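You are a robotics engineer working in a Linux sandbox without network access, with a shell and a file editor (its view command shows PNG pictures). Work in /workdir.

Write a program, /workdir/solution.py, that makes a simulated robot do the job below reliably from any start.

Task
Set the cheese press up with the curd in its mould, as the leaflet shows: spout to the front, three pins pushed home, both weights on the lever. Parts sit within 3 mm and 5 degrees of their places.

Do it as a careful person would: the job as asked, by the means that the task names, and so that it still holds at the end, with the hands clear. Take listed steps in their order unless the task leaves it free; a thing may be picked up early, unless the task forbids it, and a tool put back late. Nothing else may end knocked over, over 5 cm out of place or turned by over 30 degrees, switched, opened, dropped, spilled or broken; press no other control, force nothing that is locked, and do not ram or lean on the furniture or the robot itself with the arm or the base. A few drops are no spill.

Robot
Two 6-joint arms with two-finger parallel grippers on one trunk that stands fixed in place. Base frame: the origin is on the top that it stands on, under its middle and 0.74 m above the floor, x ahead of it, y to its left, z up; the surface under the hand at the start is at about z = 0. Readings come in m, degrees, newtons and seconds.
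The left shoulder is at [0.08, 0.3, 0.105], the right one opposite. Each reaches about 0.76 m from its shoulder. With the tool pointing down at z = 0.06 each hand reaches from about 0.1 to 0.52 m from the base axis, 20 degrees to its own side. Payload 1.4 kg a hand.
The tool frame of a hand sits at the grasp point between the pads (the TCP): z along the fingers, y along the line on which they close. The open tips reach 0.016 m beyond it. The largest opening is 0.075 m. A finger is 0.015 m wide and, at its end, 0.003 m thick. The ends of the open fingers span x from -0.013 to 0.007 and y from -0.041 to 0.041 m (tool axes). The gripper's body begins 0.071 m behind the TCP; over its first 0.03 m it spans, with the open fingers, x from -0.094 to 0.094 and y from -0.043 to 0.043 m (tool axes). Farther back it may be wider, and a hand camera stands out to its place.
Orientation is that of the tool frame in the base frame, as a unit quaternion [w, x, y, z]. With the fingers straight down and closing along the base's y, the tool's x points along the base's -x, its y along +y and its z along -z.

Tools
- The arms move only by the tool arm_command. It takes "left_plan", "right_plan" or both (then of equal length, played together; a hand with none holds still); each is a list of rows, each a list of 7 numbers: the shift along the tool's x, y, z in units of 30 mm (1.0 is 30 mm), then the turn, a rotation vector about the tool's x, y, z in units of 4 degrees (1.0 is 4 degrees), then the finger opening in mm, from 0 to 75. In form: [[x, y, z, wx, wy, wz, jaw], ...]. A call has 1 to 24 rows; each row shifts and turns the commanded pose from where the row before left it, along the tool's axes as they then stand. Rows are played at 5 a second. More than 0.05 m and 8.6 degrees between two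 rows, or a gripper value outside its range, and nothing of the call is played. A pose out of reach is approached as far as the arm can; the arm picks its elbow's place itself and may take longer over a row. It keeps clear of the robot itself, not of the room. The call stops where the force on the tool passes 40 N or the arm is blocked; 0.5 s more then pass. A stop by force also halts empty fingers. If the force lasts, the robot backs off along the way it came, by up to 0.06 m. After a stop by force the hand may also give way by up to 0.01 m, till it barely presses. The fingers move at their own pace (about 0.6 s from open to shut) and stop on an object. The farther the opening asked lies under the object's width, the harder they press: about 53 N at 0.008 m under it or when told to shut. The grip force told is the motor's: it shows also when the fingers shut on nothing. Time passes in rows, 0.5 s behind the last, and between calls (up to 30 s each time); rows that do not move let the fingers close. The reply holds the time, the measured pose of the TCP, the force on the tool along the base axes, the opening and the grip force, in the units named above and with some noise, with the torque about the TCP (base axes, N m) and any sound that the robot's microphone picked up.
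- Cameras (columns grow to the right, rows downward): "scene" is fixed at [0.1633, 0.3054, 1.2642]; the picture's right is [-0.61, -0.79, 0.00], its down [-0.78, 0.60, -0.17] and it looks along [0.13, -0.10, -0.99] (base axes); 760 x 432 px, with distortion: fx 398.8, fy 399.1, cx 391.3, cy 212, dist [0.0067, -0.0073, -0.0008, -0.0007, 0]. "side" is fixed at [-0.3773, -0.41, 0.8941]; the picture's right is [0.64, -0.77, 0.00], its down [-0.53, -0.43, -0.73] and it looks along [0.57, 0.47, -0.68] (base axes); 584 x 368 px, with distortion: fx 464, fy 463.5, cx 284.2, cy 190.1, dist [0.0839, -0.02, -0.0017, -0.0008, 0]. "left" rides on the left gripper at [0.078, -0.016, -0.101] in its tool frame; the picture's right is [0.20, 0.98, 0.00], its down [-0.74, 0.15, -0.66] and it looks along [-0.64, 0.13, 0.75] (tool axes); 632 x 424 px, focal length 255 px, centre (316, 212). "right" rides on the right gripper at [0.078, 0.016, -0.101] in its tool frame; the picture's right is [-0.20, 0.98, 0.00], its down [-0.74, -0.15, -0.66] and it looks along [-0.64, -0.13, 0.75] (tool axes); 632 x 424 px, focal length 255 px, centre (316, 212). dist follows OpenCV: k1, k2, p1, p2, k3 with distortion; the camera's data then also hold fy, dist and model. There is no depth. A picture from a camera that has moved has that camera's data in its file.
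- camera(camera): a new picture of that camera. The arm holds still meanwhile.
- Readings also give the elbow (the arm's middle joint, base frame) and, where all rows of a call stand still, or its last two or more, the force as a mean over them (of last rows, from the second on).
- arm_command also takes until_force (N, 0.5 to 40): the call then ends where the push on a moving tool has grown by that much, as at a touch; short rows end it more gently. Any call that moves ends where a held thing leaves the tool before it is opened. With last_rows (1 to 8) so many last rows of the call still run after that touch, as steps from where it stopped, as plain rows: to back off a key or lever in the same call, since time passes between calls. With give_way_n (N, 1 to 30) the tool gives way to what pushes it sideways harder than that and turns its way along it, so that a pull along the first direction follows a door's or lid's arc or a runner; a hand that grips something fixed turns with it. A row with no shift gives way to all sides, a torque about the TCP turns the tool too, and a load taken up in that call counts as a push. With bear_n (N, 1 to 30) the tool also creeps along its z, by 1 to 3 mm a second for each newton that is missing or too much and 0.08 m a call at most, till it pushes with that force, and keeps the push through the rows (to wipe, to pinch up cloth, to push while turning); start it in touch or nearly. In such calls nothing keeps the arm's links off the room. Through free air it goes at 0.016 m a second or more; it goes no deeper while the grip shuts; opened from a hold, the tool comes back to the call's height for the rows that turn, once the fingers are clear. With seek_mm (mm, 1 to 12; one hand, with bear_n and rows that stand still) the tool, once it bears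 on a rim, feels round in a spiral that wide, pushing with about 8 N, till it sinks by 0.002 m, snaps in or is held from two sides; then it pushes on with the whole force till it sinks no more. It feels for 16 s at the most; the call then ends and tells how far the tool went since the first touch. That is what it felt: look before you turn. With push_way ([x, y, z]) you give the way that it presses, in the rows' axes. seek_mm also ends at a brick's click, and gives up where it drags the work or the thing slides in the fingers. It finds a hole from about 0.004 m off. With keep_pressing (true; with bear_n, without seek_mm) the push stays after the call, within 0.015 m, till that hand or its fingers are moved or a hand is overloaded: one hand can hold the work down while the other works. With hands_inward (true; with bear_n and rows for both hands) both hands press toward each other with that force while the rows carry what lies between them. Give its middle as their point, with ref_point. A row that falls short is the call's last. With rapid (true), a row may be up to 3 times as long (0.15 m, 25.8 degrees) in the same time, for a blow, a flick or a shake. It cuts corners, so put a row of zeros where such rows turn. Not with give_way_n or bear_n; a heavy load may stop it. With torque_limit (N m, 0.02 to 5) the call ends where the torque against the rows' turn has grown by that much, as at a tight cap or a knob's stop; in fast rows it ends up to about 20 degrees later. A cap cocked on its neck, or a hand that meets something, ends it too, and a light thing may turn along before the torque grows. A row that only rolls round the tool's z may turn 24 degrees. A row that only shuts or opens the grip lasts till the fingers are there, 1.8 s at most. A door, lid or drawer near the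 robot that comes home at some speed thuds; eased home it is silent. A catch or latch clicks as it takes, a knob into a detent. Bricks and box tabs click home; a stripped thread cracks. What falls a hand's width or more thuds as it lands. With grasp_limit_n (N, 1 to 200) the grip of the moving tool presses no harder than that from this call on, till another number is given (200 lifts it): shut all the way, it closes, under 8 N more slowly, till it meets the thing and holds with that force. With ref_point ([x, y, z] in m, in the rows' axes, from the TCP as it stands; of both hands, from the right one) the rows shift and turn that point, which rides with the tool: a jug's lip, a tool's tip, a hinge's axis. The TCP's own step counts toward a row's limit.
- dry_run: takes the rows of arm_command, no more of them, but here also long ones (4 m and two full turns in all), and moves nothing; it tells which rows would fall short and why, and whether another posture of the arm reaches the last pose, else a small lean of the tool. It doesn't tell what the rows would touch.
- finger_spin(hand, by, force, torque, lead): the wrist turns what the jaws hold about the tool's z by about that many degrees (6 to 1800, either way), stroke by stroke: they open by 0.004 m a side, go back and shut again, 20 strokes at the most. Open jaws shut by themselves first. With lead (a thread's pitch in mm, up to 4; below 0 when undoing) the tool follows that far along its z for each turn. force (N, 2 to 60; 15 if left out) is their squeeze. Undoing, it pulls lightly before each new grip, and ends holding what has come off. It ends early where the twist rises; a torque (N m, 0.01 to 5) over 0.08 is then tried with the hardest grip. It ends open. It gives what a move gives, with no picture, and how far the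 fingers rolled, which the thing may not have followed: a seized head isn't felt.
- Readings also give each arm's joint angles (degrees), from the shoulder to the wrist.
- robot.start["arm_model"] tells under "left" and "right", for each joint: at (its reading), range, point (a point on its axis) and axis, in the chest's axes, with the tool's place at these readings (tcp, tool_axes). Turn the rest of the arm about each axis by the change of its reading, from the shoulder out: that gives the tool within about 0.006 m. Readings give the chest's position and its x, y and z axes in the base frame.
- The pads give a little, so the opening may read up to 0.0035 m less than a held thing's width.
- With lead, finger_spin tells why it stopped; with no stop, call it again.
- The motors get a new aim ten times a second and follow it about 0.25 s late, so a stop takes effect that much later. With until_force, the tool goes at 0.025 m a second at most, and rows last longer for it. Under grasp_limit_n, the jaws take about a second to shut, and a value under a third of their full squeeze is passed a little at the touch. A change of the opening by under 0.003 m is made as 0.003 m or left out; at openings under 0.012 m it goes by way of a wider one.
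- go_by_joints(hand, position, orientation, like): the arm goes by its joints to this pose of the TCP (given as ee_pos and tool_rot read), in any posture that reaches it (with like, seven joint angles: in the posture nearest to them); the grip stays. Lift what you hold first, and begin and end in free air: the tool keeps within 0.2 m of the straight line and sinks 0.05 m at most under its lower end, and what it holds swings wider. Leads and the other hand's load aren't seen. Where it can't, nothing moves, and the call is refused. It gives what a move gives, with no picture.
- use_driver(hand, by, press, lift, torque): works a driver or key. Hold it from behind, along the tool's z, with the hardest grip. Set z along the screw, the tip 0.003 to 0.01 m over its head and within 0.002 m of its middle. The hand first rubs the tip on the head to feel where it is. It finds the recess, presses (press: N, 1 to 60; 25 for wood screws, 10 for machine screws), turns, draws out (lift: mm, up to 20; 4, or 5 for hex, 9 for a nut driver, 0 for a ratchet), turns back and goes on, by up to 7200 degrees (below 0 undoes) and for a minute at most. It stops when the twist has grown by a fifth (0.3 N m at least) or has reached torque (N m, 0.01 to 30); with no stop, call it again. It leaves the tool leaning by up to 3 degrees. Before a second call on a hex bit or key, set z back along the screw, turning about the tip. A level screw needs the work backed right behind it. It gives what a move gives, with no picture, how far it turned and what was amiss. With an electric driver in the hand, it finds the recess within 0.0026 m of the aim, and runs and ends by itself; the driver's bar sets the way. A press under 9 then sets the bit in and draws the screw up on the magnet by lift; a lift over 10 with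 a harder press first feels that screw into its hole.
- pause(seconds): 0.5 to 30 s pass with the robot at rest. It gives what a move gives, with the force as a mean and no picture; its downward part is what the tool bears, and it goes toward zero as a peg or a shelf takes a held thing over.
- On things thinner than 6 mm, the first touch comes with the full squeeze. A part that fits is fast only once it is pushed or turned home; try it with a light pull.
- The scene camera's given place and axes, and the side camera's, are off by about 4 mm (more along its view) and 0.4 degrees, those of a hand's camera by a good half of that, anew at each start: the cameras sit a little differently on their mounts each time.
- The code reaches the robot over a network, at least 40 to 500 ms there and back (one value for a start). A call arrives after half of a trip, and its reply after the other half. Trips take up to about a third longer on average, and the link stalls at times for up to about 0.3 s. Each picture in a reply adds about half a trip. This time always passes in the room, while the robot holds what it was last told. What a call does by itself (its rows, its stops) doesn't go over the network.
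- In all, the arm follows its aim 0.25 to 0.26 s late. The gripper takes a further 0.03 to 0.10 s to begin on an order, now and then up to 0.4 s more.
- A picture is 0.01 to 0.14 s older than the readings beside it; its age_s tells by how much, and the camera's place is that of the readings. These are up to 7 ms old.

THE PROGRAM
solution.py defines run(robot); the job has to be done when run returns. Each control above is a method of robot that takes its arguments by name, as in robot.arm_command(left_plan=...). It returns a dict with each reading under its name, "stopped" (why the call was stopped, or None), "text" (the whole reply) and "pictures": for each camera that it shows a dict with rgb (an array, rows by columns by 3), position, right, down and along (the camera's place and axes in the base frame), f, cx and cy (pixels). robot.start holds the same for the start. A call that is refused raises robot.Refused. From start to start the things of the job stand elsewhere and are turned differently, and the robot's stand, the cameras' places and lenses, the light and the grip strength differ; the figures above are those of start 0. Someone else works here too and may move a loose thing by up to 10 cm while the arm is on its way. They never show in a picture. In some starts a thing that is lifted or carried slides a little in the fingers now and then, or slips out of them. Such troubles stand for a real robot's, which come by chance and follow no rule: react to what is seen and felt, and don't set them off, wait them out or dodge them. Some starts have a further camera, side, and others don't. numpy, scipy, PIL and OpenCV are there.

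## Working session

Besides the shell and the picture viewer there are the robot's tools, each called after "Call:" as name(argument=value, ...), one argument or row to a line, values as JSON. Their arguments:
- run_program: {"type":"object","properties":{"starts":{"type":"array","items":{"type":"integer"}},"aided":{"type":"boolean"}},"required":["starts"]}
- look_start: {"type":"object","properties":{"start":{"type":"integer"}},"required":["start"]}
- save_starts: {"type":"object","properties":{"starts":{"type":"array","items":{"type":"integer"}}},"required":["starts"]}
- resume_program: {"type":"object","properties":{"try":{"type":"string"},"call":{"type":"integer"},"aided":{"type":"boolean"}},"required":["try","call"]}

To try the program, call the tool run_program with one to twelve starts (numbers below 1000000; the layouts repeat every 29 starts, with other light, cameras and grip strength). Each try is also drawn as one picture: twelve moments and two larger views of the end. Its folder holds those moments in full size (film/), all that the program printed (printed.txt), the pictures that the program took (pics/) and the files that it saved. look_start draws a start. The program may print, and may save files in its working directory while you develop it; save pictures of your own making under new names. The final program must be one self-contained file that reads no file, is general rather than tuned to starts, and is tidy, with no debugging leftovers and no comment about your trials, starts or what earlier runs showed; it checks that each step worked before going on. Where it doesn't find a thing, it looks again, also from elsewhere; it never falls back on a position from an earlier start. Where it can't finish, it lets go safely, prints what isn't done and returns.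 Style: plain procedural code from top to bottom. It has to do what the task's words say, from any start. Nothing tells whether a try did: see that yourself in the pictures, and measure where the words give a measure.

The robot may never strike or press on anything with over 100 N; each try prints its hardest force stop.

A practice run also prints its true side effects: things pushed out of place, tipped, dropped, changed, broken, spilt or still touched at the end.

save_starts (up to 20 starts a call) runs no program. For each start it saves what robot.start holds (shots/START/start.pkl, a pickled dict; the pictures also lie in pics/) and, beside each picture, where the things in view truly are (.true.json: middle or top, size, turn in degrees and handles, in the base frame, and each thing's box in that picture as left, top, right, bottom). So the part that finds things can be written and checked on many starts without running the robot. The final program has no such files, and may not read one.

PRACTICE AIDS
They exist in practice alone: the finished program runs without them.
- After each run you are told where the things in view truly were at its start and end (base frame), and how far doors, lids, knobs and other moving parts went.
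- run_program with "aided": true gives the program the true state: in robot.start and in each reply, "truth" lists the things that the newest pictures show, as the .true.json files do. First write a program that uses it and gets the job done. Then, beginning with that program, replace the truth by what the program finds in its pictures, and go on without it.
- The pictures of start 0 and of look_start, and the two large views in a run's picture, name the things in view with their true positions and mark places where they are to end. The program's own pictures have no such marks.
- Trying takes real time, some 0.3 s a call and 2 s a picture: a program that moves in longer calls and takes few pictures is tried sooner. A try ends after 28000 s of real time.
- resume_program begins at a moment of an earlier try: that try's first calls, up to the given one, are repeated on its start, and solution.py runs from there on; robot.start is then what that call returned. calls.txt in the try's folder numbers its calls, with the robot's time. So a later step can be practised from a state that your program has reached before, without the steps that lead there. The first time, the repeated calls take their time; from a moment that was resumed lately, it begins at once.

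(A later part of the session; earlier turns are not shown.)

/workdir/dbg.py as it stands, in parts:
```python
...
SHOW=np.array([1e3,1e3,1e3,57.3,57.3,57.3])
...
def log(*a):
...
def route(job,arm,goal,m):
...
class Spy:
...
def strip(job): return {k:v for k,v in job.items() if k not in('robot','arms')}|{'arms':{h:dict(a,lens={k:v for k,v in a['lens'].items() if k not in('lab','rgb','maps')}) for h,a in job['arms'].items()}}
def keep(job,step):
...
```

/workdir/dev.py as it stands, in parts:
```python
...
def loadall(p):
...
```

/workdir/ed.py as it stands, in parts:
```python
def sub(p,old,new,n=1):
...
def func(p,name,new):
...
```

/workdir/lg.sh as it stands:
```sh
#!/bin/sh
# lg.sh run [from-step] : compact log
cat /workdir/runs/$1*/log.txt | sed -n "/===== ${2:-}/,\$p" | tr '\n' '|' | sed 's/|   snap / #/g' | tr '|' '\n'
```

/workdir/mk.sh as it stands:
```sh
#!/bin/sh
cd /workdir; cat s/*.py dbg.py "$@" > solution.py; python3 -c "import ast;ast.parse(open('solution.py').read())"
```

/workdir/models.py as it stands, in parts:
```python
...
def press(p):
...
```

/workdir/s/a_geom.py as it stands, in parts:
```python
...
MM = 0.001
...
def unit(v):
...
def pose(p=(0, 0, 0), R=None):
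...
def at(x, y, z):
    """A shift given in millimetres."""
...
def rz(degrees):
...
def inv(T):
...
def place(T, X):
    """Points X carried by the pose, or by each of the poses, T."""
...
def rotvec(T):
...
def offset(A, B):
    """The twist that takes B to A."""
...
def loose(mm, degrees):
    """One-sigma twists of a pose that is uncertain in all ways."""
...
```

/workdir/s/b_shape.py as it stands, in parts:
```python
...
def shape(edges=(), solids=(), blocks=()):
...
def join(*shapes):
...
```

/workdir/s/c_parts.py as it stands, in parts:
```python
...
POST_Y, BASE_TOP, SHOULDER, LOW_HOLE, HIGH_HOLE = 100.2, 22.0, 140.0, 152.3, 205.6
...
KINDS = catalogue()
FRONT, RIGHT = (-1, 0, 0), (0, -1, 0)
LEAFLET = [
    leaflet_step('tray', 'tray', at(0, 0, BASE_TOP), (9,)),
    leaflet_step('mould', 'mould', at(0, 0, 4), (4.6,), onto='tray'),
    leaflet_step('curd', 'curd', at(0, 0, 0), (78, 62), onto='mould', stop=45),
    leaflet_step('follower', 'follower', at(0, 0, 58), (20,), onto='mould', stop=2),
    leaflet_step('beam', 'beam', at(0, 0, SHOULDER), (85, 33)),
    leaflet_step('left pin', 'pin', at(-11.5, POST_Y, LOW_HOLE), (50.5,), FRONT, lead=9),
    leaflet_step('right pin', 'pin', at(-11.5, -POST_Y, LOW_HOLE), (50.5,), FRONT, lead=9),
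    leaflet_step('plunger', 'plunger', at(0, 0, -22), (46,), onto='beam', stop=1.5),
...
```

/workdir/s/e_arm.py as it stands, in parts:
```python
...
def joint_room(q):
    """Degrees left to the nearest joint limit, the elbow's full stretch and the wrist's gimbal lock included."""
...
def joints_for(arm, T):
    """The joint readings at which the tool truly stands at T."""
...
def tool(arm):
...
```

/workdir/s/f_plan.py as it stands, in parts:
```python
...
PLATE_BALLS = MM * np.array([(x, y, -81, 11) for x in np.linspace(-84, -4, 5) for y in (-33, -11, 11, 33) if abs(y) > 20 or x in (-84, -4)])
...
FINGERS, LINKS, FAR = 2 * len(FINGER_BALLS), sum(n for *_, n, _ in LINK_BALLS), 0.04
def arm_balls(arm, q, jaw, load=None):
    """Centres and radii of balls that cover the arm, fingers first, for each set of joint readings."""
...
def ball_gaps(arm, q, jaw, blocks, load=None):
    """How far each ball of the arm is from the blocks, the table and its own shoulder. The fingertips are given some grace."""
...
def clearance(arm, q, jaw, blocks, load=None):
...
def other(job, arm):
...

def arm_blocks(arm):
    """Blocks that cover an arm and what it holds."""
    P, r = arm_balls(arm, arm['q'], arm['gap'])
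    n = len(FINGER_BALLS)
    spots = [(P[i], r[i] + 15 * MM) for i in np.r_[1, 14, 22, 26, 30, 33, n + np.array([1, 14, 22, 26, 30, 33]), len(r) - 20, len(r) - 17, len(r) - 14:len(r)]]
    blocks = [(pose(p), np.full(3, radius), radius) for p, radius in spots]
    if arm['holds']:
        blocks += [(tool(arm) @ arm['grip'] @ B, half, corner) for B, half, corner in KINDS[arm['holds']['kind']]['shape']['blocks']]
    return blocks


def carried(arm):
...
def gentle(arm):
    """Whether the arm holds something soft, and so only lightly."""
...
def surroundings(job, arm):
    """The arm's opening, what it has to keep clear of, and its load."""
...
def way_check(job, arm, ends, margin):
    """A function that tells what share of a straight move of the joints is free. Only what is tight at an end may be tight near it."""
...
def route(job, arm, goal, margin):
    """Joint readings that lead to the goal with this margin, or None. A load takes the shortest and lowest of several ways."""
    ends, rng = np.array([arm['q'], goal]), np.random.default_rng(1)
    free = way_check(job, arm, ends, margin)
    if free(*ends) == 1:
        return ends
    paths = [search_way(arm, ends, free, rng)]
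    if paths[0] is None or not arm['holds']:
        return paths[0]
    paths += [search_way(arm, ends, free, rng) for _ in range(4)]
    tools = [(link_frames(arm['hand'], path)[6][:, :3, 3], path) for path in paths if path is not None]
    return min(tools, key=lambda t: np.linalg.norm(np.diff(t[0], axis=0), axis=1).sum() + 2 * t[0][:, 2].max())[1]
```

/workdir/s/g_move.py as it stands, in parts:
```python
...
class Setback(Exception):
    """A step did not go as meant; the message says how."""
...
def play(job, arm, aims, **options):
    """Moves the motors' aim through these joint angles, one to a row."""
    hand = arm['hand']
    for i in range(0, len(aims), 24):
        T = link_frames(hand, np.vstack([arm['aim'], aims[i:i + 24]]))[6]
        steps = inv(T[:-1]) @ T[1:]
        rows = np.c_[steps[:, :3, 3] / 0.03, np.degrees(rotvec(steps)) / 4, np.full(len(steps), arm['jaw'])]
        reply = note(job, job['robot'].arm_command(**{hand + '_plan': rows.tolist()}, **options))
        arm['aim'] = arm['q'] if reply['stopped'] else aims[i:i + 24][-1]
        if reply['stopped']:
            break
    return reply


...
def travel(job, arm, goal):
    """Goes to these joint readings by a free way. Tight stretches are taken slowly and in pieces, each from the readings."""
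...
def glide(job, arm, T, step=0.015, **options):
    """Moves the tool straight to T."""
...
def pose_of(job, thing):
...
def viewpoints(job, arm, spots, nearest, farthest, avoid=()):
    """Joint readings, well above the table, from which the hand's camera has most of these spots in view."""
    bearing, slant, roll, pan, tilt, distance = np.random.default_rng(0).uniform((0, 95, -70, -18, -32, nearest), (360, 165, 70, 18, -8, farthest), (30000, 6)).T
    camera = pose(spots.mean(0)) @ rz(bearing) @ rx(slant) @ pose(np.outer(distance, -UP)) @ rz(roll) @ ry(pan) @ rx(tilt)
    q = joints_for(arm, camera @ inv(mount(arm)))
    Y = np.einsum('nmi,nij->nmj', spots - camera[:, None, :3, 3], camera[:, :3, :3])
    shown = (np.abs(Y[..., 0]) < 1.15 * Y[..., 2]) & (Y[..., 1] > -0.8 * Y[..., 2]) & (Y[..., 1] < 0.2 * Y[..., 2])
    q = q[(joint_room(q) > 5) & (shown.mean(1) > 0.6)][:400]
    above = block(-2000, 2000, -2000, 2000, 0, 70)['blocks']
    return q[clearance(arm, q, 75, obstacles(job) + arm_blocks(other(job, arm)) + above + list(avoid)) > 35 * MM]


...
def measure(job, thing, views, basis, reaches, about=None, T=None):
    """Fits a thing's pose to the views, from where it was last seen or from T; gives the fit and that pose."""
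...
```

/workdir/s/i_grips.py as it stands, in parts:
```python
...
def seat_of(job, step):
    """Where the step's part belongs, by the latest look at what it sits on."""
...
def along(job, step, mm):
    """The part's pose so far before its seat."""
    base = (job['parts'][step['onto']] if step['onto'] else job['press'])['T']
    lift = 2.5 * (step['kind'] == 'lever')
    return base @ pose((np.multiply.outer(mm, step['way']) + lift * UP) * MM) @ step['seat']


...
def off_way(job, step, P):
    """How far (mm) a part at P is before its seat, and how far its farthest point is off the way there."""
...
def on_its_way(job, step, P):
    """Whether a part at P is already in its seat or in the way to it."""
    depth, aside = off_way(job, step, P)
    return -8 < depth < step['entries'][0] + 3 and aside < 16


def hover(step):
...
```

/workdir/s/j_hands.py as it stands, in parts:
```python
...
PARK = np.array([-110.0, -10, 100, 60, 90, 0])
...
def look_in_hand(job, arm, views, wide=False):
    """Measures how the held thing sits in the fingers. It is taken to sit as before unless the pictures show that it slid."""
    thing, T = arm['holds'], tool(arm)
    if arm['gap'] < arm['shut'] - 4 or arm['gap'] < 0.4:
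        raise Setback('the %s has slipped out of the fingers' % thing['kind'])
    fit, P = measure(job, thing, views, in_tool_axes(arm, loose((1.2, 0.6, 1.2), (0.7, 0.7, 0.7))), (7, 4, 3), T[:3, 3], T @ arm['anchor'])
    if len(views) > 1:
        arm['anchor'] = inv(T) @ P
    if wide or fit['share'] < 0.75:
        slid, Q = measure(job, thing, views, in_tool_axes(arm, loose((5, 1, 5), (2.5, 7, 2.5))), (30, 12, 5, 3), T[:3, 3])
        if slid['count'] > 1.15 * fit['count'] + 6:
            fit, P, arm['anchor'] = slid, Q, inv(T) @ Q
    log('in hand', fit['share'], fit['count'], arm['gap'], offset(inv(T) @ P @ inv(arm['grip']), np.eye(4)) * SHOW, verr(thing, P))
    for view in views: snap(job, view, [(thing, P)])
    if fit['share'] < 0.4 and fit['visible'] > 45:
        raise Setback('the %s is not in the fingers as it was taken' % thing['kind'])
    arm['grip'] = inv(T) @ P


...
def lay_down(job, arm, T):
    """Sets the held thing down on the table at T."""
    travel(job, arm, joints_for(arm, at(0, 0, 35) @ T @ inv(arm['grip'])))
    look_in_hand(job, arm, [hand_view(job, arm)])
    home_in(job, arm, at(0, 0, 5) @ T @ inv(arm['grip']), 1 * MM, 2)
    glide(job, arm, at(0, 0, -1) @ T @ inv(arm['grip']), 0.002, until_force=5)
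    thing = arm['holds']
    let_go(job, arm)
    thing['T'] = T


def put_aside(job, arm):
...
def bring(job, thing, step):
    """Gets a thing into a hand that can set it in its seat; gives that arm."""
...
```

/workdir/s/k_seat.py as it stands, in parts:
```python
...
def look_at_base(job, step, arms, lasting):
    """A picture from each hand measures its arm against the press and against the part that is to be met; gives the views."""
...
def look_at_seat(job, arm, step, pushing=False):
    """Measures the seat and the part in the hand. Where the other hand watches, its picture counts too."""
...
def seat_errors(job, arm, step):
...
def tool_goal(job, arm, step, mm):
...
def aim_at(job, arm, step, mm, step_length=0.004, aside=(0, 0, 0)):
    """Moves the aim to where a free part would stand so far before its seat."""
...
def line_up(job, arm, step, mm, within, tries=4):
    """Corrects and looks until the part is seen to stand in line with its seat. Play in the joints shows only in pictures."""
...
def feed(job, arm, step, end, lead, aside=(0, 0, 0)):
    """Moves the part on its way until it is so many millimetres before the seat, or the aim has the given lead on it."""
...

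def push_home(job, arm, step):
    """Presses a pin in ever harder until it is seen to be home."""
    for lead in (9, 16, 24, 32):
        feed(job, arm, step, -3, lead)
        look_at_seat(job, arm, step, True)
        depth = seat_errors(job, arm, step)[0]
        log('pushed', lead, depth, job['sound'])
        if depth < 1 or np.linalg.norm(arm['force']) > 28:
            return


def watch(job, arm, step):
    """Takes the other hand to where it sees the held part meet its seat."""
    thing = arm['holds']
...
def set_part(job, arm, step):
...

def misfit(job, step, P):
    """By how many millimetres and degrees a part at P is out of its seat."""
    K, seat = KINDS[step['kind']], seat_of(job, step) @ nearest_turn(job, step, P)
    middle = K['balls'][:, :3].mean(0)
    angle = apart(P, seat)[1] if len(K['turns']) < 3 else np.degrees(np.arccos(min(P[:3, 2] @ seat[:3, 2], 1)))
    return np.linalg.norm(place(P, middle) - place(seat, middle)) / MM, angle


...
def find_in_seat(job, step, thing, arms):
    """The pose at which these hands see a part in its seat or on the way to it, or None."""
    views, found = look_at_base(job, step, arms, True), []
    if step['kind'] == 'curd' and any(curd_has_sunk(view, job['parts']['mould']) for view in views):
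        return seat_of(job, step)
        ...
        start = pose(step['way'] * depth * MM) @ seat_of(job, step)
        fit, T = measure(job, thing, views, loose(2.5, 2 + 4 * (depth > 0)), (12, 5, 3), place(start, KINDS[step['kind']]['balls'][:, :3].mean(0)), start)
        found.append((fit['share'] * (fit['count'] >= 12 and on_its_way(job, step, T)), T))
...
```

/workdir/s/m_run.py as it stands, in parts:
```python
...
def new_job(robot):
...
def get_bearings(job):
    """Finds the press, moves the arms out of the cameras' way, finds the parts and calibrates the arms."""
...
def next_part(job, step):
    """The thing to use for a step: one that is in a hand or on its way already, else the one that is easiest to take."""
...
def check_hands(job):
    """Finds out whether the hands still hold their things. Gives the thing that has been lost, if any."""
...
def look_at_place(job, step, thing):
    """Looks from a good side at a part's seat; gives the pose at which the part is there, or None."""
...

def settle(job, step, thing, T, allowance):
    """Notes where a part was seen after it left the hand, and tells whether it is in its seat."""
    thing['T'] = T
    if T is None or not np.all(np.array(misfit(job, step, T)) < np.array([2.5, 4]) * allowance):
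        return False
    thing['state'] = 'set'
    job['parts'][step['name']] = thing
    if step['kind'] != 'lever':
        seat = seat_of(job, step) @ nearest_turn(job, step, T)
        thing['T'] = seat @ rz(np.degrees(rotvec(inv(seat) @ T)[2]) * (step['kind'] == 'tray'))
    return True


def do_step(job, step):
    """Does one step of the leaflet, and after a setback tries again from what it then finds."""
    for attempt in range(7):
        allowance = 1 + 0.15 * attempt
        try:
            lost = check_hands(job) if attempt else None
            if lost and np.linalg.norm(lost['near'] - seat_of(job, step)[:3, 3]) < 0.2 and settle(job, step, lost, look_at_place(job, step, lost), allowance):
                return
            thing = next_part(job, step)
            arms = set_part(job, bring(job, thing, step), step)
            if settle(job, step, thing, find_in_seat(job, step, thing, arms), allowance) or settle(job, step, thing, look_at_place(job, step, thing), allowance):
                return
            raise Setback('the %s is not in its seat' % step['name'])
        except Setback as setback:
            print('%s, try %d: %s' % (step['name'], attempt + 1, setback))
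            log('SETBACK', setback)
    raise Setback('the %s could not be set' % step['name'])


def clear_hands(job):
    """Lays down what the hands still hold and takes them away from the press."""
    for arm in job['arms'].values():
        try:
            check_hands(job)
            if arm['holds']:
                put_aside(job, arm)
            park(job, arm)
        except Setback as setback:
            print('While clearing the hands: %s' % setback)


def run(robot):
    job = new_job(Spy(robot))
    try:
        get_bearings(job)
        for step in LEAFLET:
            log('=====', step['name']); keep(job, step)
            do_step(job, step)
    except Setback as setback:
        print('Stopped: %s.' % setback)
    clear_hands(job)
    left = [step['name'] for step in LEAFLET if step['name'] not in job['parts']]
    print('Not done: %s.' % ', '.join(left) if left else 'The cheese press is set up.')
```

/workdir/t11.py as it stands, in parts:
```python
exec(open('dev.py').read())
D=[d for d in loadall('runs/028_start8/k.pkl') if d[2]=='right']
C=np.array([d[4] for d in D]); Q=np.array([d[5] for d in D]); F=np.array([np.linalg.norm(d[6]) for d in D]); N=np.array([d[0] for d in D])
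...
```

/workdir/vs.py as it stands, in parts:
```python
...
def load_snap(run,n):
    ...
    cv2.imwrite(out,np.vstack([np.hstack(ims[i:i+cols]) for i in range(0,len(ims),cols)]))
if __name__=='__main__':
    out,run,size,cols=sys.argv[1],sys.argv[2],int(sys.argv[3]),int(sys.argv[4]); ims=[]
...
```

View /workdir/v/a.png

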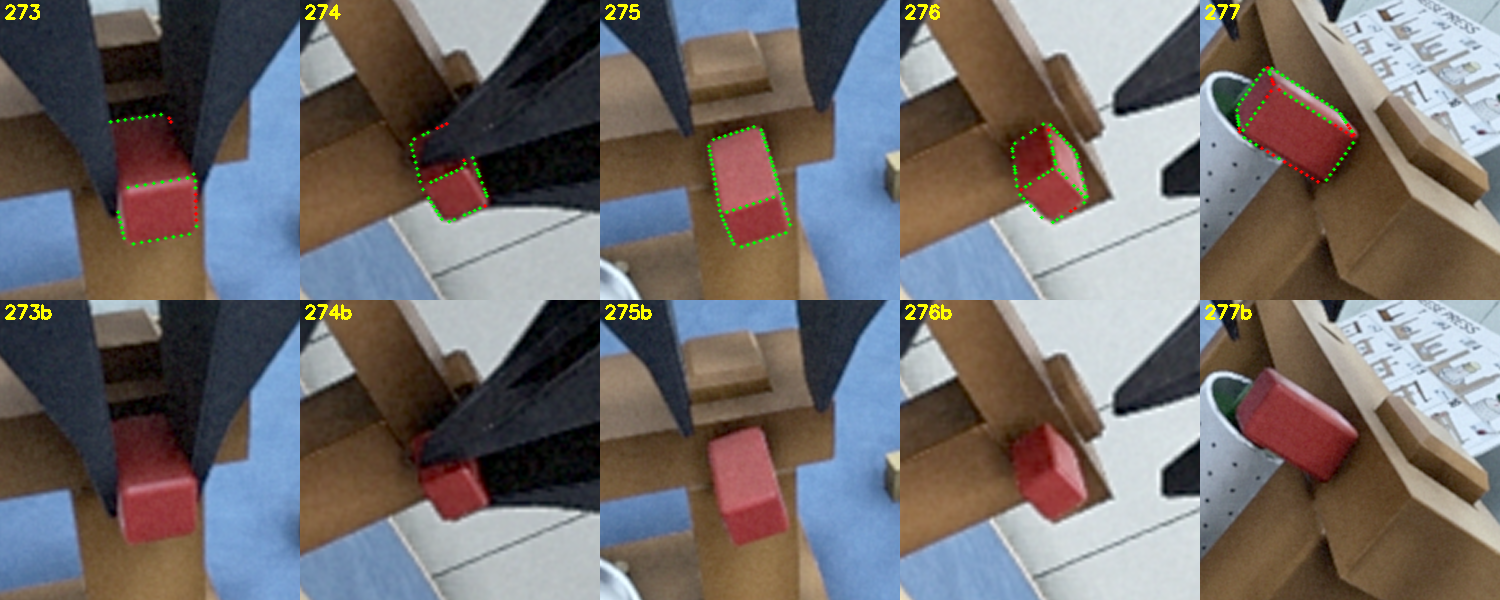

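```bash
cd /workdir; export OMP_NUM_THREADS=1; cat > /tmp/a.py <<'F'
exec(open('dev.py').read())
R=loadall('runs/028_start0/route.pkl')
for c,job,h,goal,p in R:
    if c>470:
        arm=job['arms'][h]; ends=np.array([arm['q'],goal]); g=ball_gaps(arm,ends,*surroundings(job,arm))
        print(c,h,arm['q'].round(),goal.round(),None if p is None else len(p),g.min(1)*1e3,g.argmin(1)-g.shape[1],bool(arm['holds']))
        if c>500: break
F
python3 /tmp/a.py; ./lg.sh 028_start0 'left pin' | grep -B8 -A8 'does not go in' | cut -c1-140
```

```text
487 left [ 27. -20. 113.  68. 103.  18.] [ 61.  42.  63.  51.  88. -17.] None [  4.99 -76.49] [-15  -8] True
487 left [ 27. -20. 113.  68. 103.  18.] [ 61.  42.  63.  51.  88. -17.] None [  4.99 -76.49] [-15  -8] True
487 left [ 27. -20. 113.  68. 103.  18.] [ 61.  42.  63.  51.  88. -17.] None [  4.99 -76.49] [-15  -8] True
489 left [ 27. -20. 113.  68. 103.  18.] [ 61.  42.  63.  51.  88. -17.] None [  4.92 -76.57] [-15  -8] True
489 left [ 27. -20. 113.  68. 103.  18.] [ 61.  42.  63.  51.  88. -17.] None [  4.92 -76.57] [-15  -8] True
489 left [ 27. -20. 113.  68. 103.  18.] [ 61.  42.  63.  51.  88. -17.] 10 [  4.92 -76.57] [-15  -8] True
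503 left [ 49.  34.  55.  55.  94. -22.] [ 61.  42.  64.  51.  88. -17.] None [-20.84 -77.59] [-8 -8] True
in hand 0.77 138 15.00 [0.0 0.0 -0.0 0.2 -0.0 0.0] E[5.9 2.2 0.9 y0.3] #205 #206
line up 52.86 1.64 [0.0 0.2 -1.4 0.1 0.2 -0.2]
feed 43.50 49.32 2.98 [0.2 0.6 -1.6 0.2 1.2 -0.3] [-2.8 -0.3 0.3] None
feed 39.32 49.22 4.82 [0.3 1.8 -2.2 0.1 2.2 -0.4] [-4.5 -0.8 -0.4] None
sight left 0.94 307 3.48 [0.6 1.2 -0.1 0.0 -0.1 0.3]
sight right 0.89 250 3.91 [0.0 0.0 -0.1 -0.0 -0.0 -0.0]
in hand 0.73 126 15.00 [0.0 0.0 0.1 0.1 0.2 -0.1] E[5.7 2.6 1.4 y0.9] #207 #208
entered 49.99 5.56
SETBACK the left pin does not go in
in hand 0.79 63 15.00 [0.4 -0.1 0.0 -0.0 -0.1 -0.0] E[4.7 0.5 1.0 y0.2] #209
stop -1.00 0.42 False
SETBACK no free way for the left arm
in hand 0.80 64 15.00 [-0.0 0.0 -0.0 -0.0 0.0 0.0] E[4.7 1.5 1.3 y0.1] #210
stop -1.00 0.42 False
travel left 13.00 10 53 47
ODD call 499 left 34.15 3.72 [48.8 34.1 54.2 55.7 93.7 -22.2] left hand out of reach, approached as far as the arm can: row 3 (row 3: the ar
ODD call 500 left 114.86 12.03 [48.9 34.2 54.4 55.7 93.7 -22.1] left hand out of reach, approached as far as the arm can: row 1 (row 1: the 
```

```bash
cd /workdir; export OMP_NUM_THREADS=1; cat > /tmp/e.py <<'F'
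from ed import *
sub('s/g_move.py',"""        arm['aim'] = arm['q'] if reply['stopped']""","""        if 'out of reach' in reply['text']:
            reply = dict(reply, stopped=reply['stopped'] or 'out of reach')
        arm['aim'] = arm['q'] if reply['stopped']""")
func('s/f_plan.py','arm_blocks','''
def arm_blocks(arm):
    """Blocks that cover an arm and what it holds."""
    P, r = arm_balls(arm, arm['q'], arm['gap'])
    finger = np.array([1, 14, 22, 26, 30, 33])
    some = np.r_[finger, finger + FINGERS // 2, FINGERS + np.array([0, 3, 6, 7, 10, 13]), len(r) - LINKS - 6, len(r) - LINKS - 3, len(r) - LINKS:len(r)]
    blocks = [(pose(P[i]), np.full(3, r[i] + 18 * MM), r[i] + 18 * MM) for i in some]
    if arm['holds']:
        blocks += [(tool(arm) @ arm['grip'] @ B, half, corner) for B, half, corner in KINDS[arm['holds']['kind']]['shape']['blocks']]
    return blocks
''')
sub('s/f_plan.py',"""    free = way_check(job, arm, ends, margin)
    if free(*ends) == 1:""","""    if clearance(arm, ends[1:], *surroundings(job, arm))[0] < -8 * MM:
        return None
    free = way_check(job, arm, ends, margin)
    if free(*ends) == 1:""")
sub('s/g_move.py',"""    q = q[(joint_room(q) > 5) & (shown.mean(1) > 0.6)][:400]""","""    q = q[(joint_room(q) > 5) & (shown.mean(1) > 0.6)][:1500]""")
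# pins go by the beam
sub('s/c_parts.py',"""at(-11.5, POST_Y, LOW_HOLE), (50.5,), FRONT, lead=9)""","""at(-11.5, POST_Y, LOW_HOLE - SHOULDER), (50.5,), FRONT, 'beam', lead=9)""")
sub('s/c_parts.py',"""at(-11.5, -POST_Y, LOW_HOLE), (50.5,), FRONT, lead=9)""","""at(-11.5, -POST_Y, LOW_HOLE - SHOULDER), (50.5,), FRONT, 'beam', lead=9)""")
sub('s/i_grips.py',"""    lift = 2.5 * (step['kind'] == 'lever')""","""    lift = {'lever': 2.5, 'pin': 0.4}.get(step['kind'], 0)""")
sub('s/i_grips.py',"""    return -8 < depth < step['entries'][0] + 3 and aside < 16""","""    return -8 < depth < hover(step) + 3 and aside < 16""")
sub('s/j_hands.py',"""    if fit['share'] < 0.4 and fit['visible'] > 45:""","""    if fit['share'] < (0.4 if wide else 0.25) and fit['visible'] > 45:""")
sub('s/j_hands.py','''    """Sets the held thing down on the table at T."""
''','''    """Sets the held thing down on the table at T."""
    park(job, other(job, arm))
''')
func('s/k_seat.py','enter','''
def feel_around(job, arm, step, lead):
    """Keeps a part that is stuck pressed on, while the aim goes round in a widening spiral until the part slips in."""
    stuck, way = seat_errors(job, arm, step)[0], job['press']['T'][:3, :3] @ step['way']
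    first = unit(np.cross((0, 1, 0), way))
    angles, radii = np.radians(np.arange(36) * 40.0), np.linspace(2, 6.5, 36)
    shifts = radii[:, None] * (np.outer(np.cos(angles), first) + np.outer(np.sin(angles), np.cross(way, first)))
    goals = joints_for(arm, pose(shifts * MM) @ tool_goal(job, arm, step, stuck - lead)) + arm['slack']
    for rows in np.split(goals, 9):
        if np.isnan(rows).any() or play(job, arm, rows)['stopped'] or seat_errors(job, arm, step)[0] < stuck - 2.5:
            break
    log('felt', stuck, *seat_errors(job, arm, step), np.flatnonzero((goals == rows[0]).all(1))[0], arm['force'])


def enter(job, arm, step, entry):
    """Gets the part through an opening on its way."""
    firm = step['kind'] in ('pin', 'plunger', 'beam')
    inside = max(entry - (9 if firm else 7), step['stop'] - 1)
    for attempt in range(4):
        line_up(job, arm, step, entry + 2.5, {'tray': 1.3, 'pin': 0.9}.get(step['kind'], 0.7) * 0.85 ** attempt)
        if feed(job, arm, step, inside, step['lead']) > inside + 2 and firm:
            feel_around(job, arm, step, 0.5 * step['lead'] + 1.5)
            feed(job, arm, step, inside, step['lead'])
        look_at_seat(job, arm, step, True)
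        depth, aside = seat_errors(job, arm, step)
        log('entered', depth, aside)
        if depth < (entry + inside) / 2 and (aside < 4 or not gentle(arm)):
            return
        aim_at(job, arm, step, entry + 4)
    raise Setback('the %s does not go in' % step['name'])
''')
func('s/k_seat.py','push_home','''
def push_home(job, arm, step):
    """Presses a pin in ever harder until it is seen to be home."""
    for lead in (9, 16, 24, 32):
        if feed(job, arm, step, -3, lead) > 4:
            feel_around(job, arm, step, 0.7 * lead)
            feed(job, arm, step, -3, lead)
        look_at_seat(job, arm, step, True)
        depth = seat_errors(job, arm, step)[0]
        log('pushed', lead, depth, job['sound'])
        if depth < 1.2 or np.linalg.norm(arm['force']) > 28:
            return
''')
sub('s/k_seat.py',"""        fit, T = measure(job, thing, views, loose(2.5, 2 + 4 * (depth > 0)), (12, 5, 3), place(start""","""        basis = loose((3.5, 0.5, 0.5), (7, 0.7, 0.7)) if step['kind'] == 'pin' else loose(2.5, 2 + 4 * (depth > 0))
        fit, T = measure(job, thing, views, basis, (12, 5, 3), place(start""")
sub('s/k_seat.py',"""    views, found = look_at_base(job, step, arms, True), []
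""","""    views, found = look_at_base(job, step, arms, True), []
""")
sub('s/k_seat.py',"""def misfit(job""",'''def back_out(job, arm, step):
    """Draws a held part back out of the way to its seat."""
    P = pose_of(job, arm['holds'])
    if on_its_way(job, step, P):
        glide(job, arm, pose(job['press']['T'][:3, :3] @ step['way'] * (hover(step) + 10 - off_way(job, step, P)[0]) * MM) @ tool(arm), 0.006)


def misfit(job''')
func('s/m_run.py','settle','''
def settle(job, step, thing, T, allowance):
    """Notes where a part was seen after it left the hand, and tells whether it is in its seat."""
    thing['T'] = T
    if T is None or not np.all(np.array(misfit(job, step, T)) < np.array([2.2, 2] if step['kind'] == 'mould' else [2.5, 4]) * allowance):
        return False
    thing['state'] = 'set'
    job['parts'][step['name']] = thing
    if step['kind'] != 'lever':
        seat = seat_of(job, step)
        thing['T'] = seat @ rz(np.degrees(rotvec(inv(seat) @ T)[2]) * (step['kind'] == 'tray'))
    return True


def is_seated(job, step, thing, arms, allowance=1.0):
    """Checks a part with the hands' cameras from where they are and, in doubt, again from the best side."""
    if arms and settle(job, step, thing, find_in_seat(job, step, thing, arms), allowance):
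        return True
    return settle(job, step, thing, look_at_place(job, step, thing), allowance)


def give_back(job, step):
    """Lays down what the hands hold."""
    for arm in job['arms'].values():
        if arm['holds']:
            back_out(job, arm, step)
            put_aside(job, arm)
''')
func('s/m_run.py','do_step','''
def do_step(job, step):
    """Does one step of the leaflet, and after a setback tries again from what it then finds. Gives the arms that look on."""
    for attempt in range(7):
        allowance = 1 + 0.12 * attempt
        try:
            lost = check_hands(job) if attempt else None
            if lost and np.linalg.norm(lost['near'] - seat_of(job, step)[:3, 3]) < 0.2 and is_seated(job, step, lost, [], allowance):
                return []
            if attempt in (2, 5):
                give_back(job, step)
            thing = next_part(job, step)
            arms = set_part(job, bring(job, thing, step), step)
            if is_seated(job, step, thing, arms, allowance):
                return [arm for arm in arms if not parked(arm)]
            raise Setback('the %s is not in its seat' % step['name'])
        except Setback as setback:
            print('%s, try %d: %s' % (step['name'], attempt + 1, setback))
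            log('SETBACK', setback)
    raise Setback('the %s could not be set' % step['name'])


def keep_seated(job, step, arms):
    """Sets the part of an earlier step again if it has come out of its seat."""
    thing = job['parts'].pop(step['name'])
    thing['state'] = 'loose'
    if not is_seated(job, step, thing, arms):
        print('The %s has come out of its seat.' % step['name'])
        do_step(job, step)
''')
func('s/m_run.py','clear_hands','''
def clear_hands(job, step):
    """Lays down what the hands still hold and takes them away from the press."""
    for attempt in range(4):
        try:
            check_hands(job)
            give_back(job, step)
            for arm in list(job['arms'].values())[::1 - 2 * (attempt % 2)]:
                park(job, arm)
            return
        except Setback as setback:
            print('While clearing the hands: %s' % setback)
''')
func('s/m_run.py','run','''
def run(robot):
    job, step = new_job(Spy(robot)), LEAFLET[0]
    try:
        get_bearings(job)
        for step in LEAFLET:
            log('=====', step['name']); keep(job, step)
            arms = do_step(job, step)
            if step['onto'] == 'mould':
                keep_seated(job, MOULD, arms)
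    except Setback as setback:
        print('Stopped: %s.' % setback)
    clear_hands(job, step)
    left = [step['name'] for step in LEAFLET if step['name'] not in job['parts']]
    print('Not done: %s.' % ', '.join(left) if left else 'The cheese press is set up.')
''')
sub('s/m_run.py',"keep_seated(job, MOULD, arms)","keep_seated(job, LEAFLET[1], arms)")
func('s/j_hands.py','park','''
def parked(arm):
    return np.abs(arm['q'] - PARK).max() < 5


def park(job, arm):
    if not parked(arm):
        travel(job, arm, PARK)
''')
sub('res.sh',"do_step(job, step)","arms=do_step(job, step)\n            if step['onto']=='mould': keep_seated(job,LEAFLET[1],arms)")
sub('res.sh',"clear_hands(job)","clear_hands(job,step)")
F
python3 /tmp/e.py 2>&1 || PYTHONPATH=. python3 /tmp/e.py; cat > /tmp/a.py <<'F'
exec(open('vs.py').read().split("if __name__")[0])
print(PLATE_BALLS[[0,3,6,7,10,13]]*1e3)
for run in ('028_start0','028_start8'):
    L=open(f'runs/{run}/log.txt').read()
    seg=L[L.index('===== curd'):L.index('===== follower')]; n=int(seg.strip().split('snap ')[-1].split()[0])
    job=pickle.load(open(f'runs/{run}/job_follower.pkl','rb'))[0]; step=LEAFLET[1]; thing=job['parts']['mould']
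    views=[load_snap(run,k)[0] for k in (n-1,n)]
    for vs in (views,views[:1],views[1:]):
      for depth in (0,7):
        start = pose(step['way'] * depth * MM) @ seat_of(job, step)
        fit, T = measure(job, thing, vs, loose(2.5, 2 + 4 * (depth > 0)), (12, 5, 3), place(start, KINDS[step['kind']]['balls'][:, :3].mean(0)), start)
        print(run,n,len(vs),depth,round(fit['share'],2),fit['count'],np.round(misfit(job,step,T),1),offset(T,seat_of(job,step))*SHOW)
F
python3 /tmp/a.py; grep -h "seated mould" runs/02[1-8]*/log.txt
```

```text
[[-84. -33. -81.  11.]
 [-84.  33. -81.  11.]
 [-44. -33. -81.  11.]
 [-44.  33. -81.  11.]
 [ -4. -33. -81.  11.]
 [ -4.  33. -81.  11.]]
028_start0 83 2 0 0.84 336 [6.2 1.9] [ 1.74  3.63  5.56  1.86 -0.15  0.01]
028_start0 83 2 7 0.84 337 [6.3 1.9] [ 1.73  3.64  5.58  1.86 -0.15  0.01]
028_start0 83 1 0 0.91 188 [6.3 1.7] [ 1.84  3.51  5.66  1.7  -0.23  0.01]
028_start0 83 1 7 0.89 186 [6.4 1.7] [ 1.78  3.54  5.74  1.7  -0.22  0.01]
028_start0 83 1 0 0.69 132 [5.1 1.2] [0.19 1.62 4.94 0.93 0.76 0.01]
028_start0 83 1 7 0.75 147 [6.3 2.4] [ 0.86  2.81  6.14  2.38 -0.01  0.02]
028_start8 96 2 0 0.87 315 [4.8 3.4] [ 1.4   0.26  4.76  1.77 -2.86  0.01]
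028_start8 96 2 7 0.87 313 [4.9 3.4] [ 1.41  0.29  4.81  1.79 -2.89  0.01]
028_start8 96 1 0 0.95 197 [4.9 3.4] [ 1.33  0.42  4.86  1.81 -2.9   0.01]
028_start8 96 1 7 0.94 197 [5.  3.4] [ 1.31  0.47  4.94  1.83 -2.92  0.  ]
028_start8 96 1 0 0.82 124 [4.8 2. ] [-0.62 -0.72  4.27  1.48 -1.41  0.  ]
028_start8 96 1 7 0.83 125 [5.  2.1] [-0.66 -0.74  4.36  1.51 -1.5   0.  ]
seated mould 0.77 1.03 0.55 E[6.6 3.0 0.7]
seated mould 0.88 1.27 0.33 E[12.6 -0.2 0.2]
seated mould 0.81 1.38 0.47 E[7.1 2.3 0.9]
seated mould 0.89 1.09 0.48 E[12.4 0.2 0.1]
```

```bash
cd /workdir; sed -i 's/np.array(\[2.2, 2\] if/np.array([2.5, 2] if/' s/m_run.py; ./mk.sh; cat > sm.sh <<'F'
#!/bin/sh
# sm.sh run : one-line-per-event summary of each try
for d in /workdir/runs/$1*; do echo "## $(basename $d) calls $(wc -l < $d/calls.txt)"; awk '/^=====/{s=$2" "$3} /^SETBACK|^ODD|^SOUND|^gone/{print "  ["s"] " substr($0,1,150)} /^felt/{f++} /^entered/{e++} /^stop /{st=st" "s} END{print "  entered",e,"felt",f,"stops:",st}' $d/log.txt | uniq -c | head -${2:-14}; tail -1 $d/printed.txt | cut -c1-200; done
F
chmod +x sm.sh
```

```text
(no output)
```

Call:
run_program(
  starts=[0,10,11,1],
  aided=true,
)

```text
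start 0: the program ran to its end; ended at 596 s after 295 calls; force stops 0; side effects: none; picture: runs/030_start0/film.png
truly, at the start (base frame, m): steel whey tray middle [0.297, 0.536, 0.009], turned -91.0 degrees; white cheese mould middle [0.248, 0.358, 0.039], turned -102.0 degrees; fresh curd middle [0.37, 0.363, 0.035], turned 172.0 degrees; green follower middle [0.092, 0.008, 0.017], turned 178.0 degrees; oak cross beam middle [0.26, -0.101, 0.012], turned -89.0 degrees; red press pin middle [0.363, -0.074, 0.008], turned -97.0 degrees; red press pin middle [0.395, -0.142, 0.008], turned -93.0 degrees; red press pin middle [0.391, -0.188, 0.008], turned -93.0 degrees; beech plunger middle [0.547, 0.068, 0.037], turned 166.0 degrees; ash lever middle [0.534, -0.211, 0.028], turned -59.0 degrees; iron press weight middle [0.173, -0.23, 0.009], turned -59.0 degrees; iron press weight middle [0.345, -0.253, 0.009], turned 172.0 degrees; curd stand middle [0.384, 0.343, 0.003], turned -99.0 degrees; plunger stand middle [0.233, 0.135, 0.013], turned -90.0 degrees; cheese press leaflet middle [0.629, 0.438, 0.133], turned -97.0 degrees
truly, at the end (base frame, m): steel whey tray middle [0.345, 0.12, 0.031], turned -90.0 degrees; white cheese mould middle [0.359, 0.12, 0.065], turned -146.0 degrees; fresh curd middle [0.359, 0.121, 0.055], turned 123.0 degrees; green follower middle [0.359, 0.12, 0.101], turned -132.0 degrees; oak cross beam middle [0.26, -0.101, 0.012], turned -89.0 degrees; red press pin middle [0.363, -0.074, 0.008], turned -97.0 degrees; red press pin middle [0.395, -0.142, 0.008], turned -93.0 degrees; red press pin middle [0.391, -0.188, 0.008], turned -93.0 degrees; beech plunger middle [0.547, 0.068, 0.037], turned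 166.0 degrees; ash lever middle [0.534, -0.211, 0.028], turned -59.0 degrees; iron press weight middle [0.173, -0.23, 0.009], turned -59.0 degrees; iron press weight middle [0.345, -0.253, 0.009], turned 172.0 degrees; separator disc middle [0.163, -0.876, 0.013], turned -90.0 degrees
The mould has come out of its seat.
follower, try 1: the follower is not in its seat
follower, try 2: no grip on the follower
follower, try 3: no grip on the follower
follower, try 4: no grip on the follower
follower, try 5: no grip on the follower
follower, try 6: no grip on the follower
follower, try 7: no grip on the follower
Stopped: the follower could not be set.
Not done: follower, beam, left pin, right pin, plunger, lever, lever pin, first weight, second weight.

start 10: the program ran to its end; ended at 1472 s after 1023 calls; force stops 0; side effects: none; picture: runs/030_start10/film.png
truly, at the start (base frame, m): steel whey tray middle [0.358, 0.636, 0.009], turned -107.0 degrees; white cheese mould middle [0.22, 0.469, 0.039], turned -64.0 degrees; fresh curd middle [0.366, 0.429, 0.035], turned -89.0 degrees; green follower middle [0.172, 0.368, 0.017], turned 101.0 degrees; oak cross beam middle [0.14, 0.108, 0.012], turned -100.0 degrees; red press pin middle [0.254, 0.064, 0.008], turned -111.0 degrees; red press pin middle [0.252, -0.016, 0.008], turned -121.0 degrees; red press pin middle [0.399, -0.011, 0.008], turned 44.0 degrees; beech plunger middle [0.242, 0.31, 0.037], turned -91.0 degrees; ash lever middle [0.588, -0.024, 0.028], turned -74.0 degrees; iron press weight middle [0.135, -0.146, 0.009], turned -108.0 degrees; iron press weight middle [0.314, -0.214, 0.009], turned -100.0 degrees; curd stand middle [0.366, 0.429, 0.003], turned -89.0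 degrees; plunger stand middle [0.233, 0.235, 0.013], turned -90.0 degrees; cheese press leaflet middle [0.601, 0.602, 0.133], turned -81.0 degrees
truly, at the end (base frame, m): steel whey tray middle [0.346, 0.22, 0.031], turned -90.0 degrees; white cheese mould middle [0.36, 0.22, 0.065], turned -127.0 degrees; green follower middle [0.361, 0.221, 0.101], turned 9.0 degrees; oak cross beam middle [0.359, 0.22, 0.152], turned -90.0 degrees; red press pin middle [0.345, 0.32, 0.152], turned -90.0 degrees; red press pin middle [0.346, 0.12, 0.152], turned -89.0 degrees; red press pin middle [0.355, 0.32, 0.206], turned -90.0 degrees; beech plunger middle [0.359, 0.22, 0.154], turned -135.0 degrees; ash lever middle [0.357, 0.206, 0.218], turned -91.0 degrees; iron press weight middle [0.356, 0.085, 0.212], turned -71.0 degrees; iron press weight middle [0.357, 0.084, 0.229], turned -78.0 degrees; separator disc middle [0.163, -0.776, 0.013], turned -90.0 degrees; separator disc middle [0.255, -0.776, 0.013], turned -90.0 degrees; separator disc middle [0.163, -0.869, 0.013], turned -90.0 degrees; separator disc middle [0.255, -0.869, 0.013], turned -90.0 degrees
right pin, try 1: the right pin is not in its seat
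lever, try 1: the lever does not go in
lever pin, try 1: the pin is not where it was seen
The cheese press is set up.

start 11: the program ran to its end; ended at 1221 s after 767 calls; force stops 0; side effects: none; picture: runs/030_start11/film.png
truly, at the start (base frame, m): steel whey tray middle [0.377, 0.31, 0.009], turned 119.0 degrees; white cheese mould middle [0.348, 0.148, 0.039], turned -89.0 degrees; fresh curd middle [0.472, 0.136, 0.035], turned -74.0 degrees; green follower middle [0.108, 0.085, 0.017], turned 54.0 degrees; oak cross beam middle [0.184, -0.261, 0.012], turned -78.0 degrees; red press pin middle [0.474, -0.228, 0.008], turned -56.0 degrees; red press pin middle [0.304, -0.307, 0.008], turned -76.0 degrees; red press pin middle [0.309, -0.38, 0.008], turned -82.0 degrees; beech plunger middle [0.22, 0.168, 0.037], turned 22.0 degrees; ash lever middle [0.464, -0.431, 0.028], turned -107.0 degrees; iron press weight middle [0.28, -0.441, 0.009], turned -81.0 degrees; iron press weight middle [0.361, -0.454, 0.009], turned -83.0 degrees; curd stand middle [0.472, 0.136, 0.003], turned -74.0 degrees; cheese press leaflet middle [0.648, 0.311, 0.133], turned -93.0 degrees; plunger stand middle [0.233, -0.065, 0.013], turned -90.0 degrees
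truly, at the end (base frame, m): steel whey tray middle [0.345, -0.081, 0.031], turned -89.0 degrees; white cheese mould middle [0.358, -0.081, 0.065], turned -122.0 degrees; fresh curd middle [0.357, -0.082, 0.055], turned -99.0 degrees; green follower middle [0.357, -0.08, 0.101], turned 6.0 degrees; oak cross beam middle [0.359, -0.08, 0.152], turned -90.0 degrees; red press pin middle [0.346, 0.02, 0.152], turned -91.0 degrees; red press pin middle [0.356, 0.02, 0.206], turned -90.0 degrees; red press pin middle [0.346, -0.18, 0.152], turned -89.0 degrees; beech plunger middle [0.359, -0.079, 0.154], turned -21.0 degrees; ash lever middle [0.358, -0.095, 0.218], turned -90.0 degrees; iron press weight middle [0.358, -0.217, 0.212], turned -19.0 degrees; iron press weight middle [0.358, -0.217, 0.229], turned -31.0 degrees
lever pin, try 1: the lever pin is not in its seat
The cheese press is set up.

start 1: the program ran to its end; ended at 649 s after 206 calls; force stops 0; side effects: none; picture: runs/030_start1/film.png
truly, at the start (base frame, m): steel whey tray middle [0.434, 0.236, 0.009], turned 60.0 degrees; white cheese mould middle [0.291, 0.057, 0.039], turned -179.0 degrees; fresh curd middle [0.394, 0.018, 0.035], turned 99.0 degrees; green follower middle [0.129, 0.084, 0.017], turned 2.0 degrees; oak cross beam middle [0.219, -0.392, 0.012], turned -112.0 degrees; red press pin middle [0.45, -0.337, 0.008], turned -65.0 degrees; red press pin middle [0.376, -0.418, 0.008], turned -91.0 degrees; red press pin middle [0.362, -0.471, 0.008], turned -112.0 degrees; beech plunger middle [0.13, -0.181, 0.037], turned -64.0 degrees; ash lever middle [0.552, -0.372, 0.028], turned -76.0 degrees; iron press weight middle [0.376, -0.629,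 0.009], turned -91.0 degrees; iron press weight middle [0.355, -0.551, 0.009], turned 87.0 degrees; curd stand middle [0.412, 0.044, 0.003], turned -93.0 degrees; cheese press leaflet middle [0.642, 0.106, 0.133], turned -91.0 degrees; plunger stand middle [0.233, -0.165, 0.013], turned -90.0 degrees
truly, at the end (base frame, m): steel whey tray middle [0.157, -0.039, 0.014], turned -118.0 degrees; white cheese mould middle [0.337, 0.088, 0.039], turned -171.0 degrees; fresh curd middle [0.394, 0.018, 0.035], turned 99.0 degrees; green follower middle [0.097, 0.017, 0.017], turned 1.0 degrees; oak cross beam middle [0.219, -0.392, 0.012], turned -112.0 degrees; red press pin middle [0.45, -0.337, 0.008], turned -65.0 degrees; red press pin middle [0.376, -0.418, 0.008], turned -91.0 degrees; red press pin middle [0.362, -0.471, 0.008], turned -112.0 degrees; beech plunger middle [0.13, -0.181, 0.037], turned -64.0 degrees; ash lever middle [0.552, -0.372, 0.028], turned -76.0 degrees; iron press weight middle [0.376, -0.629, 0.009], turned -91.0 degrees; iron press weight middle [0.355, -0.551, 0.009], turned 87.0 degrees
tray, try 1: the tray has shifted in the fingers
tray, try 2: the tray has shifted in the fingers
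tray, try 3: no free way for the right arm
tray, try 4: the tray is not where it was seen
tray, try 5: the tray is no longer where it was seen
tray, try 6: the tray is not where it was seen
tray, try 7: the tray is not where it was seen
Stopped: the tray could not be set.
Not done: tray, mould, curd, follower, beam, left pin, right pin, plunger, lever, lever pin, first weight, second weight.
```

```bash
cd /workdir; ./sm.sh 030; ./lg.sh 030_start0 follower | grep 'seated\|release' ; ./lg.sh 030_start1/ tray | head -0; cat runs/030_start1/log.txt | sed -n '/===== tray/,$p' | tr '\n' '|' | sed 's/|   snap / #/g' | tr '|' '\n' | grep -v '^sight\|^spout' | head -40 | cut -c1-130
```

```text
## 030_start0 calls 295
      1   [follower ] SETBACK the follower is not in its seat
      6   [follower ] SETBACK no grip on the follower
      1   entered 6 felt  stops: 
Not done: follower, beam, left pin, right pin, plunger, lever, lever pin, first weight, second weight.
## 030_start1 calls 206
      1   [tray ] SETBACK the tray has shifted in the fingers
      1   [tray ] ODD call 105 right 1.83 0.33 [66.5 38.2 77.6 55.9 51.6 -85.0] right joints allow a turn about the tool's z of: [210.0, -30.0] stopped in row 6 (right 
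      1   [tray ] ODD call 130 left 10.33 2.70 [82.7 -2.9 136.9 3.6 97.6 11.9] left joints allow a turn about the tool's z of: [60.0, -20.0] stopped in row 4 (left hand
      1   [tray ] SETBACK the tray has shifted in the fingers
      1   [tray ] SETBACK no free way for the right arm
      1   [tray ] ODD call 170 right 5.38 1.57 [72.3 27.8 94.2 65.5 97.6 -46.1] right joints allow a turn about the tool's z of: [170.0, -70.0] stopped in row 6 (right 
      1   [tray ] SETBACK the tray is not where it was seen
      1   [tray ] gone follower
      1   [tray ] gone mould
      1   [tray ] SETBACK the tray is no longer where it was seen
      2   [tray ] SETBACK the tray is not where it was seen
      1   entered  felt  stops:  tray  tray  tray  tray 
Not done: tray, mould, curd, follower, beam, left pin, right pin, plunger, lever, lever pin, first weight, second weight.
## 030_start10 calls 1023
      1   [right pin] SETBACK the right pin is not in its seat
      1   [lever ] SETBACK the lever does not go in
      1   [lever pin] SETBACK the pin is not where it was seen
      1   entered 21 felt 3 stops:  lever  lever pin
The cheese press is set up.
## 030_start11 calls 767
      1   [tray ] ODD call 56 left 2.55 0.31 [-23.3 1.8 128.1 28.8 66.5 -42.5] left joints allow a turn about the tool's z of: [70.0, -170.0] stopped in row 5 (left han
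      1   [lever pin] SETBACK the lever pin is not in its seat
      1   entered 14 felt  stops:  tray  lever pin
The cheese press is set up.
release -0.08 2.36
seated follower 0.68 3.11 3.48 E[8.2 3.0 -0.9] #136 #137
seated follower 0.84 3.48 0.75 E[8.1 1.4 -1.2] #139
===== tray
call 43
grip tray left 0.57 True 30.00 [35.4 -42.4 23.9]
travel left 28.00 2 57 0
found 0.92 285 [0.5 -0.3 -1.0 -0.1 0.0 0.7] E[6.1 -1.6 -1.0 y0.1] #1
near 0.93 595 [0.0 0.1 0.0 0.1 -0.1 0.1] E[6.1 -1.5 -1.0 y0.2]
shut 1.30 49.60 [0.1 0.2 0.0 0.2 0.2 0.0]
in hand 0.89 289 1.30 [-41.2 -17.8 23.8 29.1 -0.1 50.9] E[-3.8 -6.0 -1.0 y-54.6] #2
stop -1.00 0.57 False
travel left 28.00 2 32 0
in hand 0.84 270 1.30 [36.1 -27.7 -20.8 -27.5 -0.2 -47.6] E[6.9 -2.4 -1.1 y-0.2] #3
withdraw 0 [-1.0 6.0 16.5 30.5]
grip tray right 0.61 False 40.00 [-46.3 30.6 23.3]
travel left 28.00 2 104 0
travel right 28.00 10 123 0
found 0.89 306 [0.4 -0.2 0.2 0.5 0.2 -1.7] E[6.5 -1.6 0.2 y-1.4] #4
near 0.71 489 [0.7 1.2 -1.0 0.3 -0.2 1.1] E[7.3 -0.6 -0.9 y-0.3]
shut 2.60 50.00 [0.1 -0.8 -0.0 0.2 0.1 0.1]
in hand 0.82 250 2.60 [0.4 1.8 -2.3 3.3 0.4 4.2] E[6.0 -1.8 0.9 y0.3] #5
travel right 20.00 17 71 13
in hand 0.73 227 1.70 [-39.6 -76.5 34.9 76.1 0.7 93.3] E[26.8 7.8 0.2 y64.6] #6
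view from left 108 1.03
travel left 28.00 2 116 0
in hand 0.82 469 1.70 [-10.6 -106.0 11.9 107.7 4.4 134.2] E[14.9 -15.8 -1.1 y72.4] #7 #8
SETBACK the tray has shifted in the fingers
in hand 0.77 222 1.70 [39.6 -64.4 -28.7 -60.4 -2.9 -76.3] E[32.2 -7.4 -0.8 y-10.2] #9
stop -1.00 0.85 False
travel left 28.00 2 115 0
travel right 13.00 14 67 11
in hand 0.77 223 1.70 [-24.0 -7.3 19.1 20.9 0.5 26.7] E[22.3 15.3 -0.6 y-44.1] #10
ODD call 105 right 1.83 0.33 [66.5 38.2 77.6 55.9 51.6 -85.0] right joints allow a turn about the tool's z of: [210.0, -30.0] stop
withdraw 190 [-35.4 -23.1 -5.0 16.2]
withdraw 0 [21.7 28.7 39.2 40.0]
grip tray right 0.89 False 30.00 [51.9 19.0 23.9]
travel right 28.00 2 75 0
found 0.82 252 [-0.3 0.9 0.1 0.5 0.6 -136.0] E[4.5 -0.6 0.0 y-0.1] #11
grip tray left 0.39 False 40.00 [-46.3 -30.6 23.3]
travel right 28.00 9 109 0
travel left 28.00 2 62 0
found 0.88 308 [1.6 0.3 0.0 -0.1 0.2 -0.3] E[6.0 -0.3 0.1 y-0.5] #12cat: '/workdir/runs/030_start1/*/log.txt': No such file or directory
```

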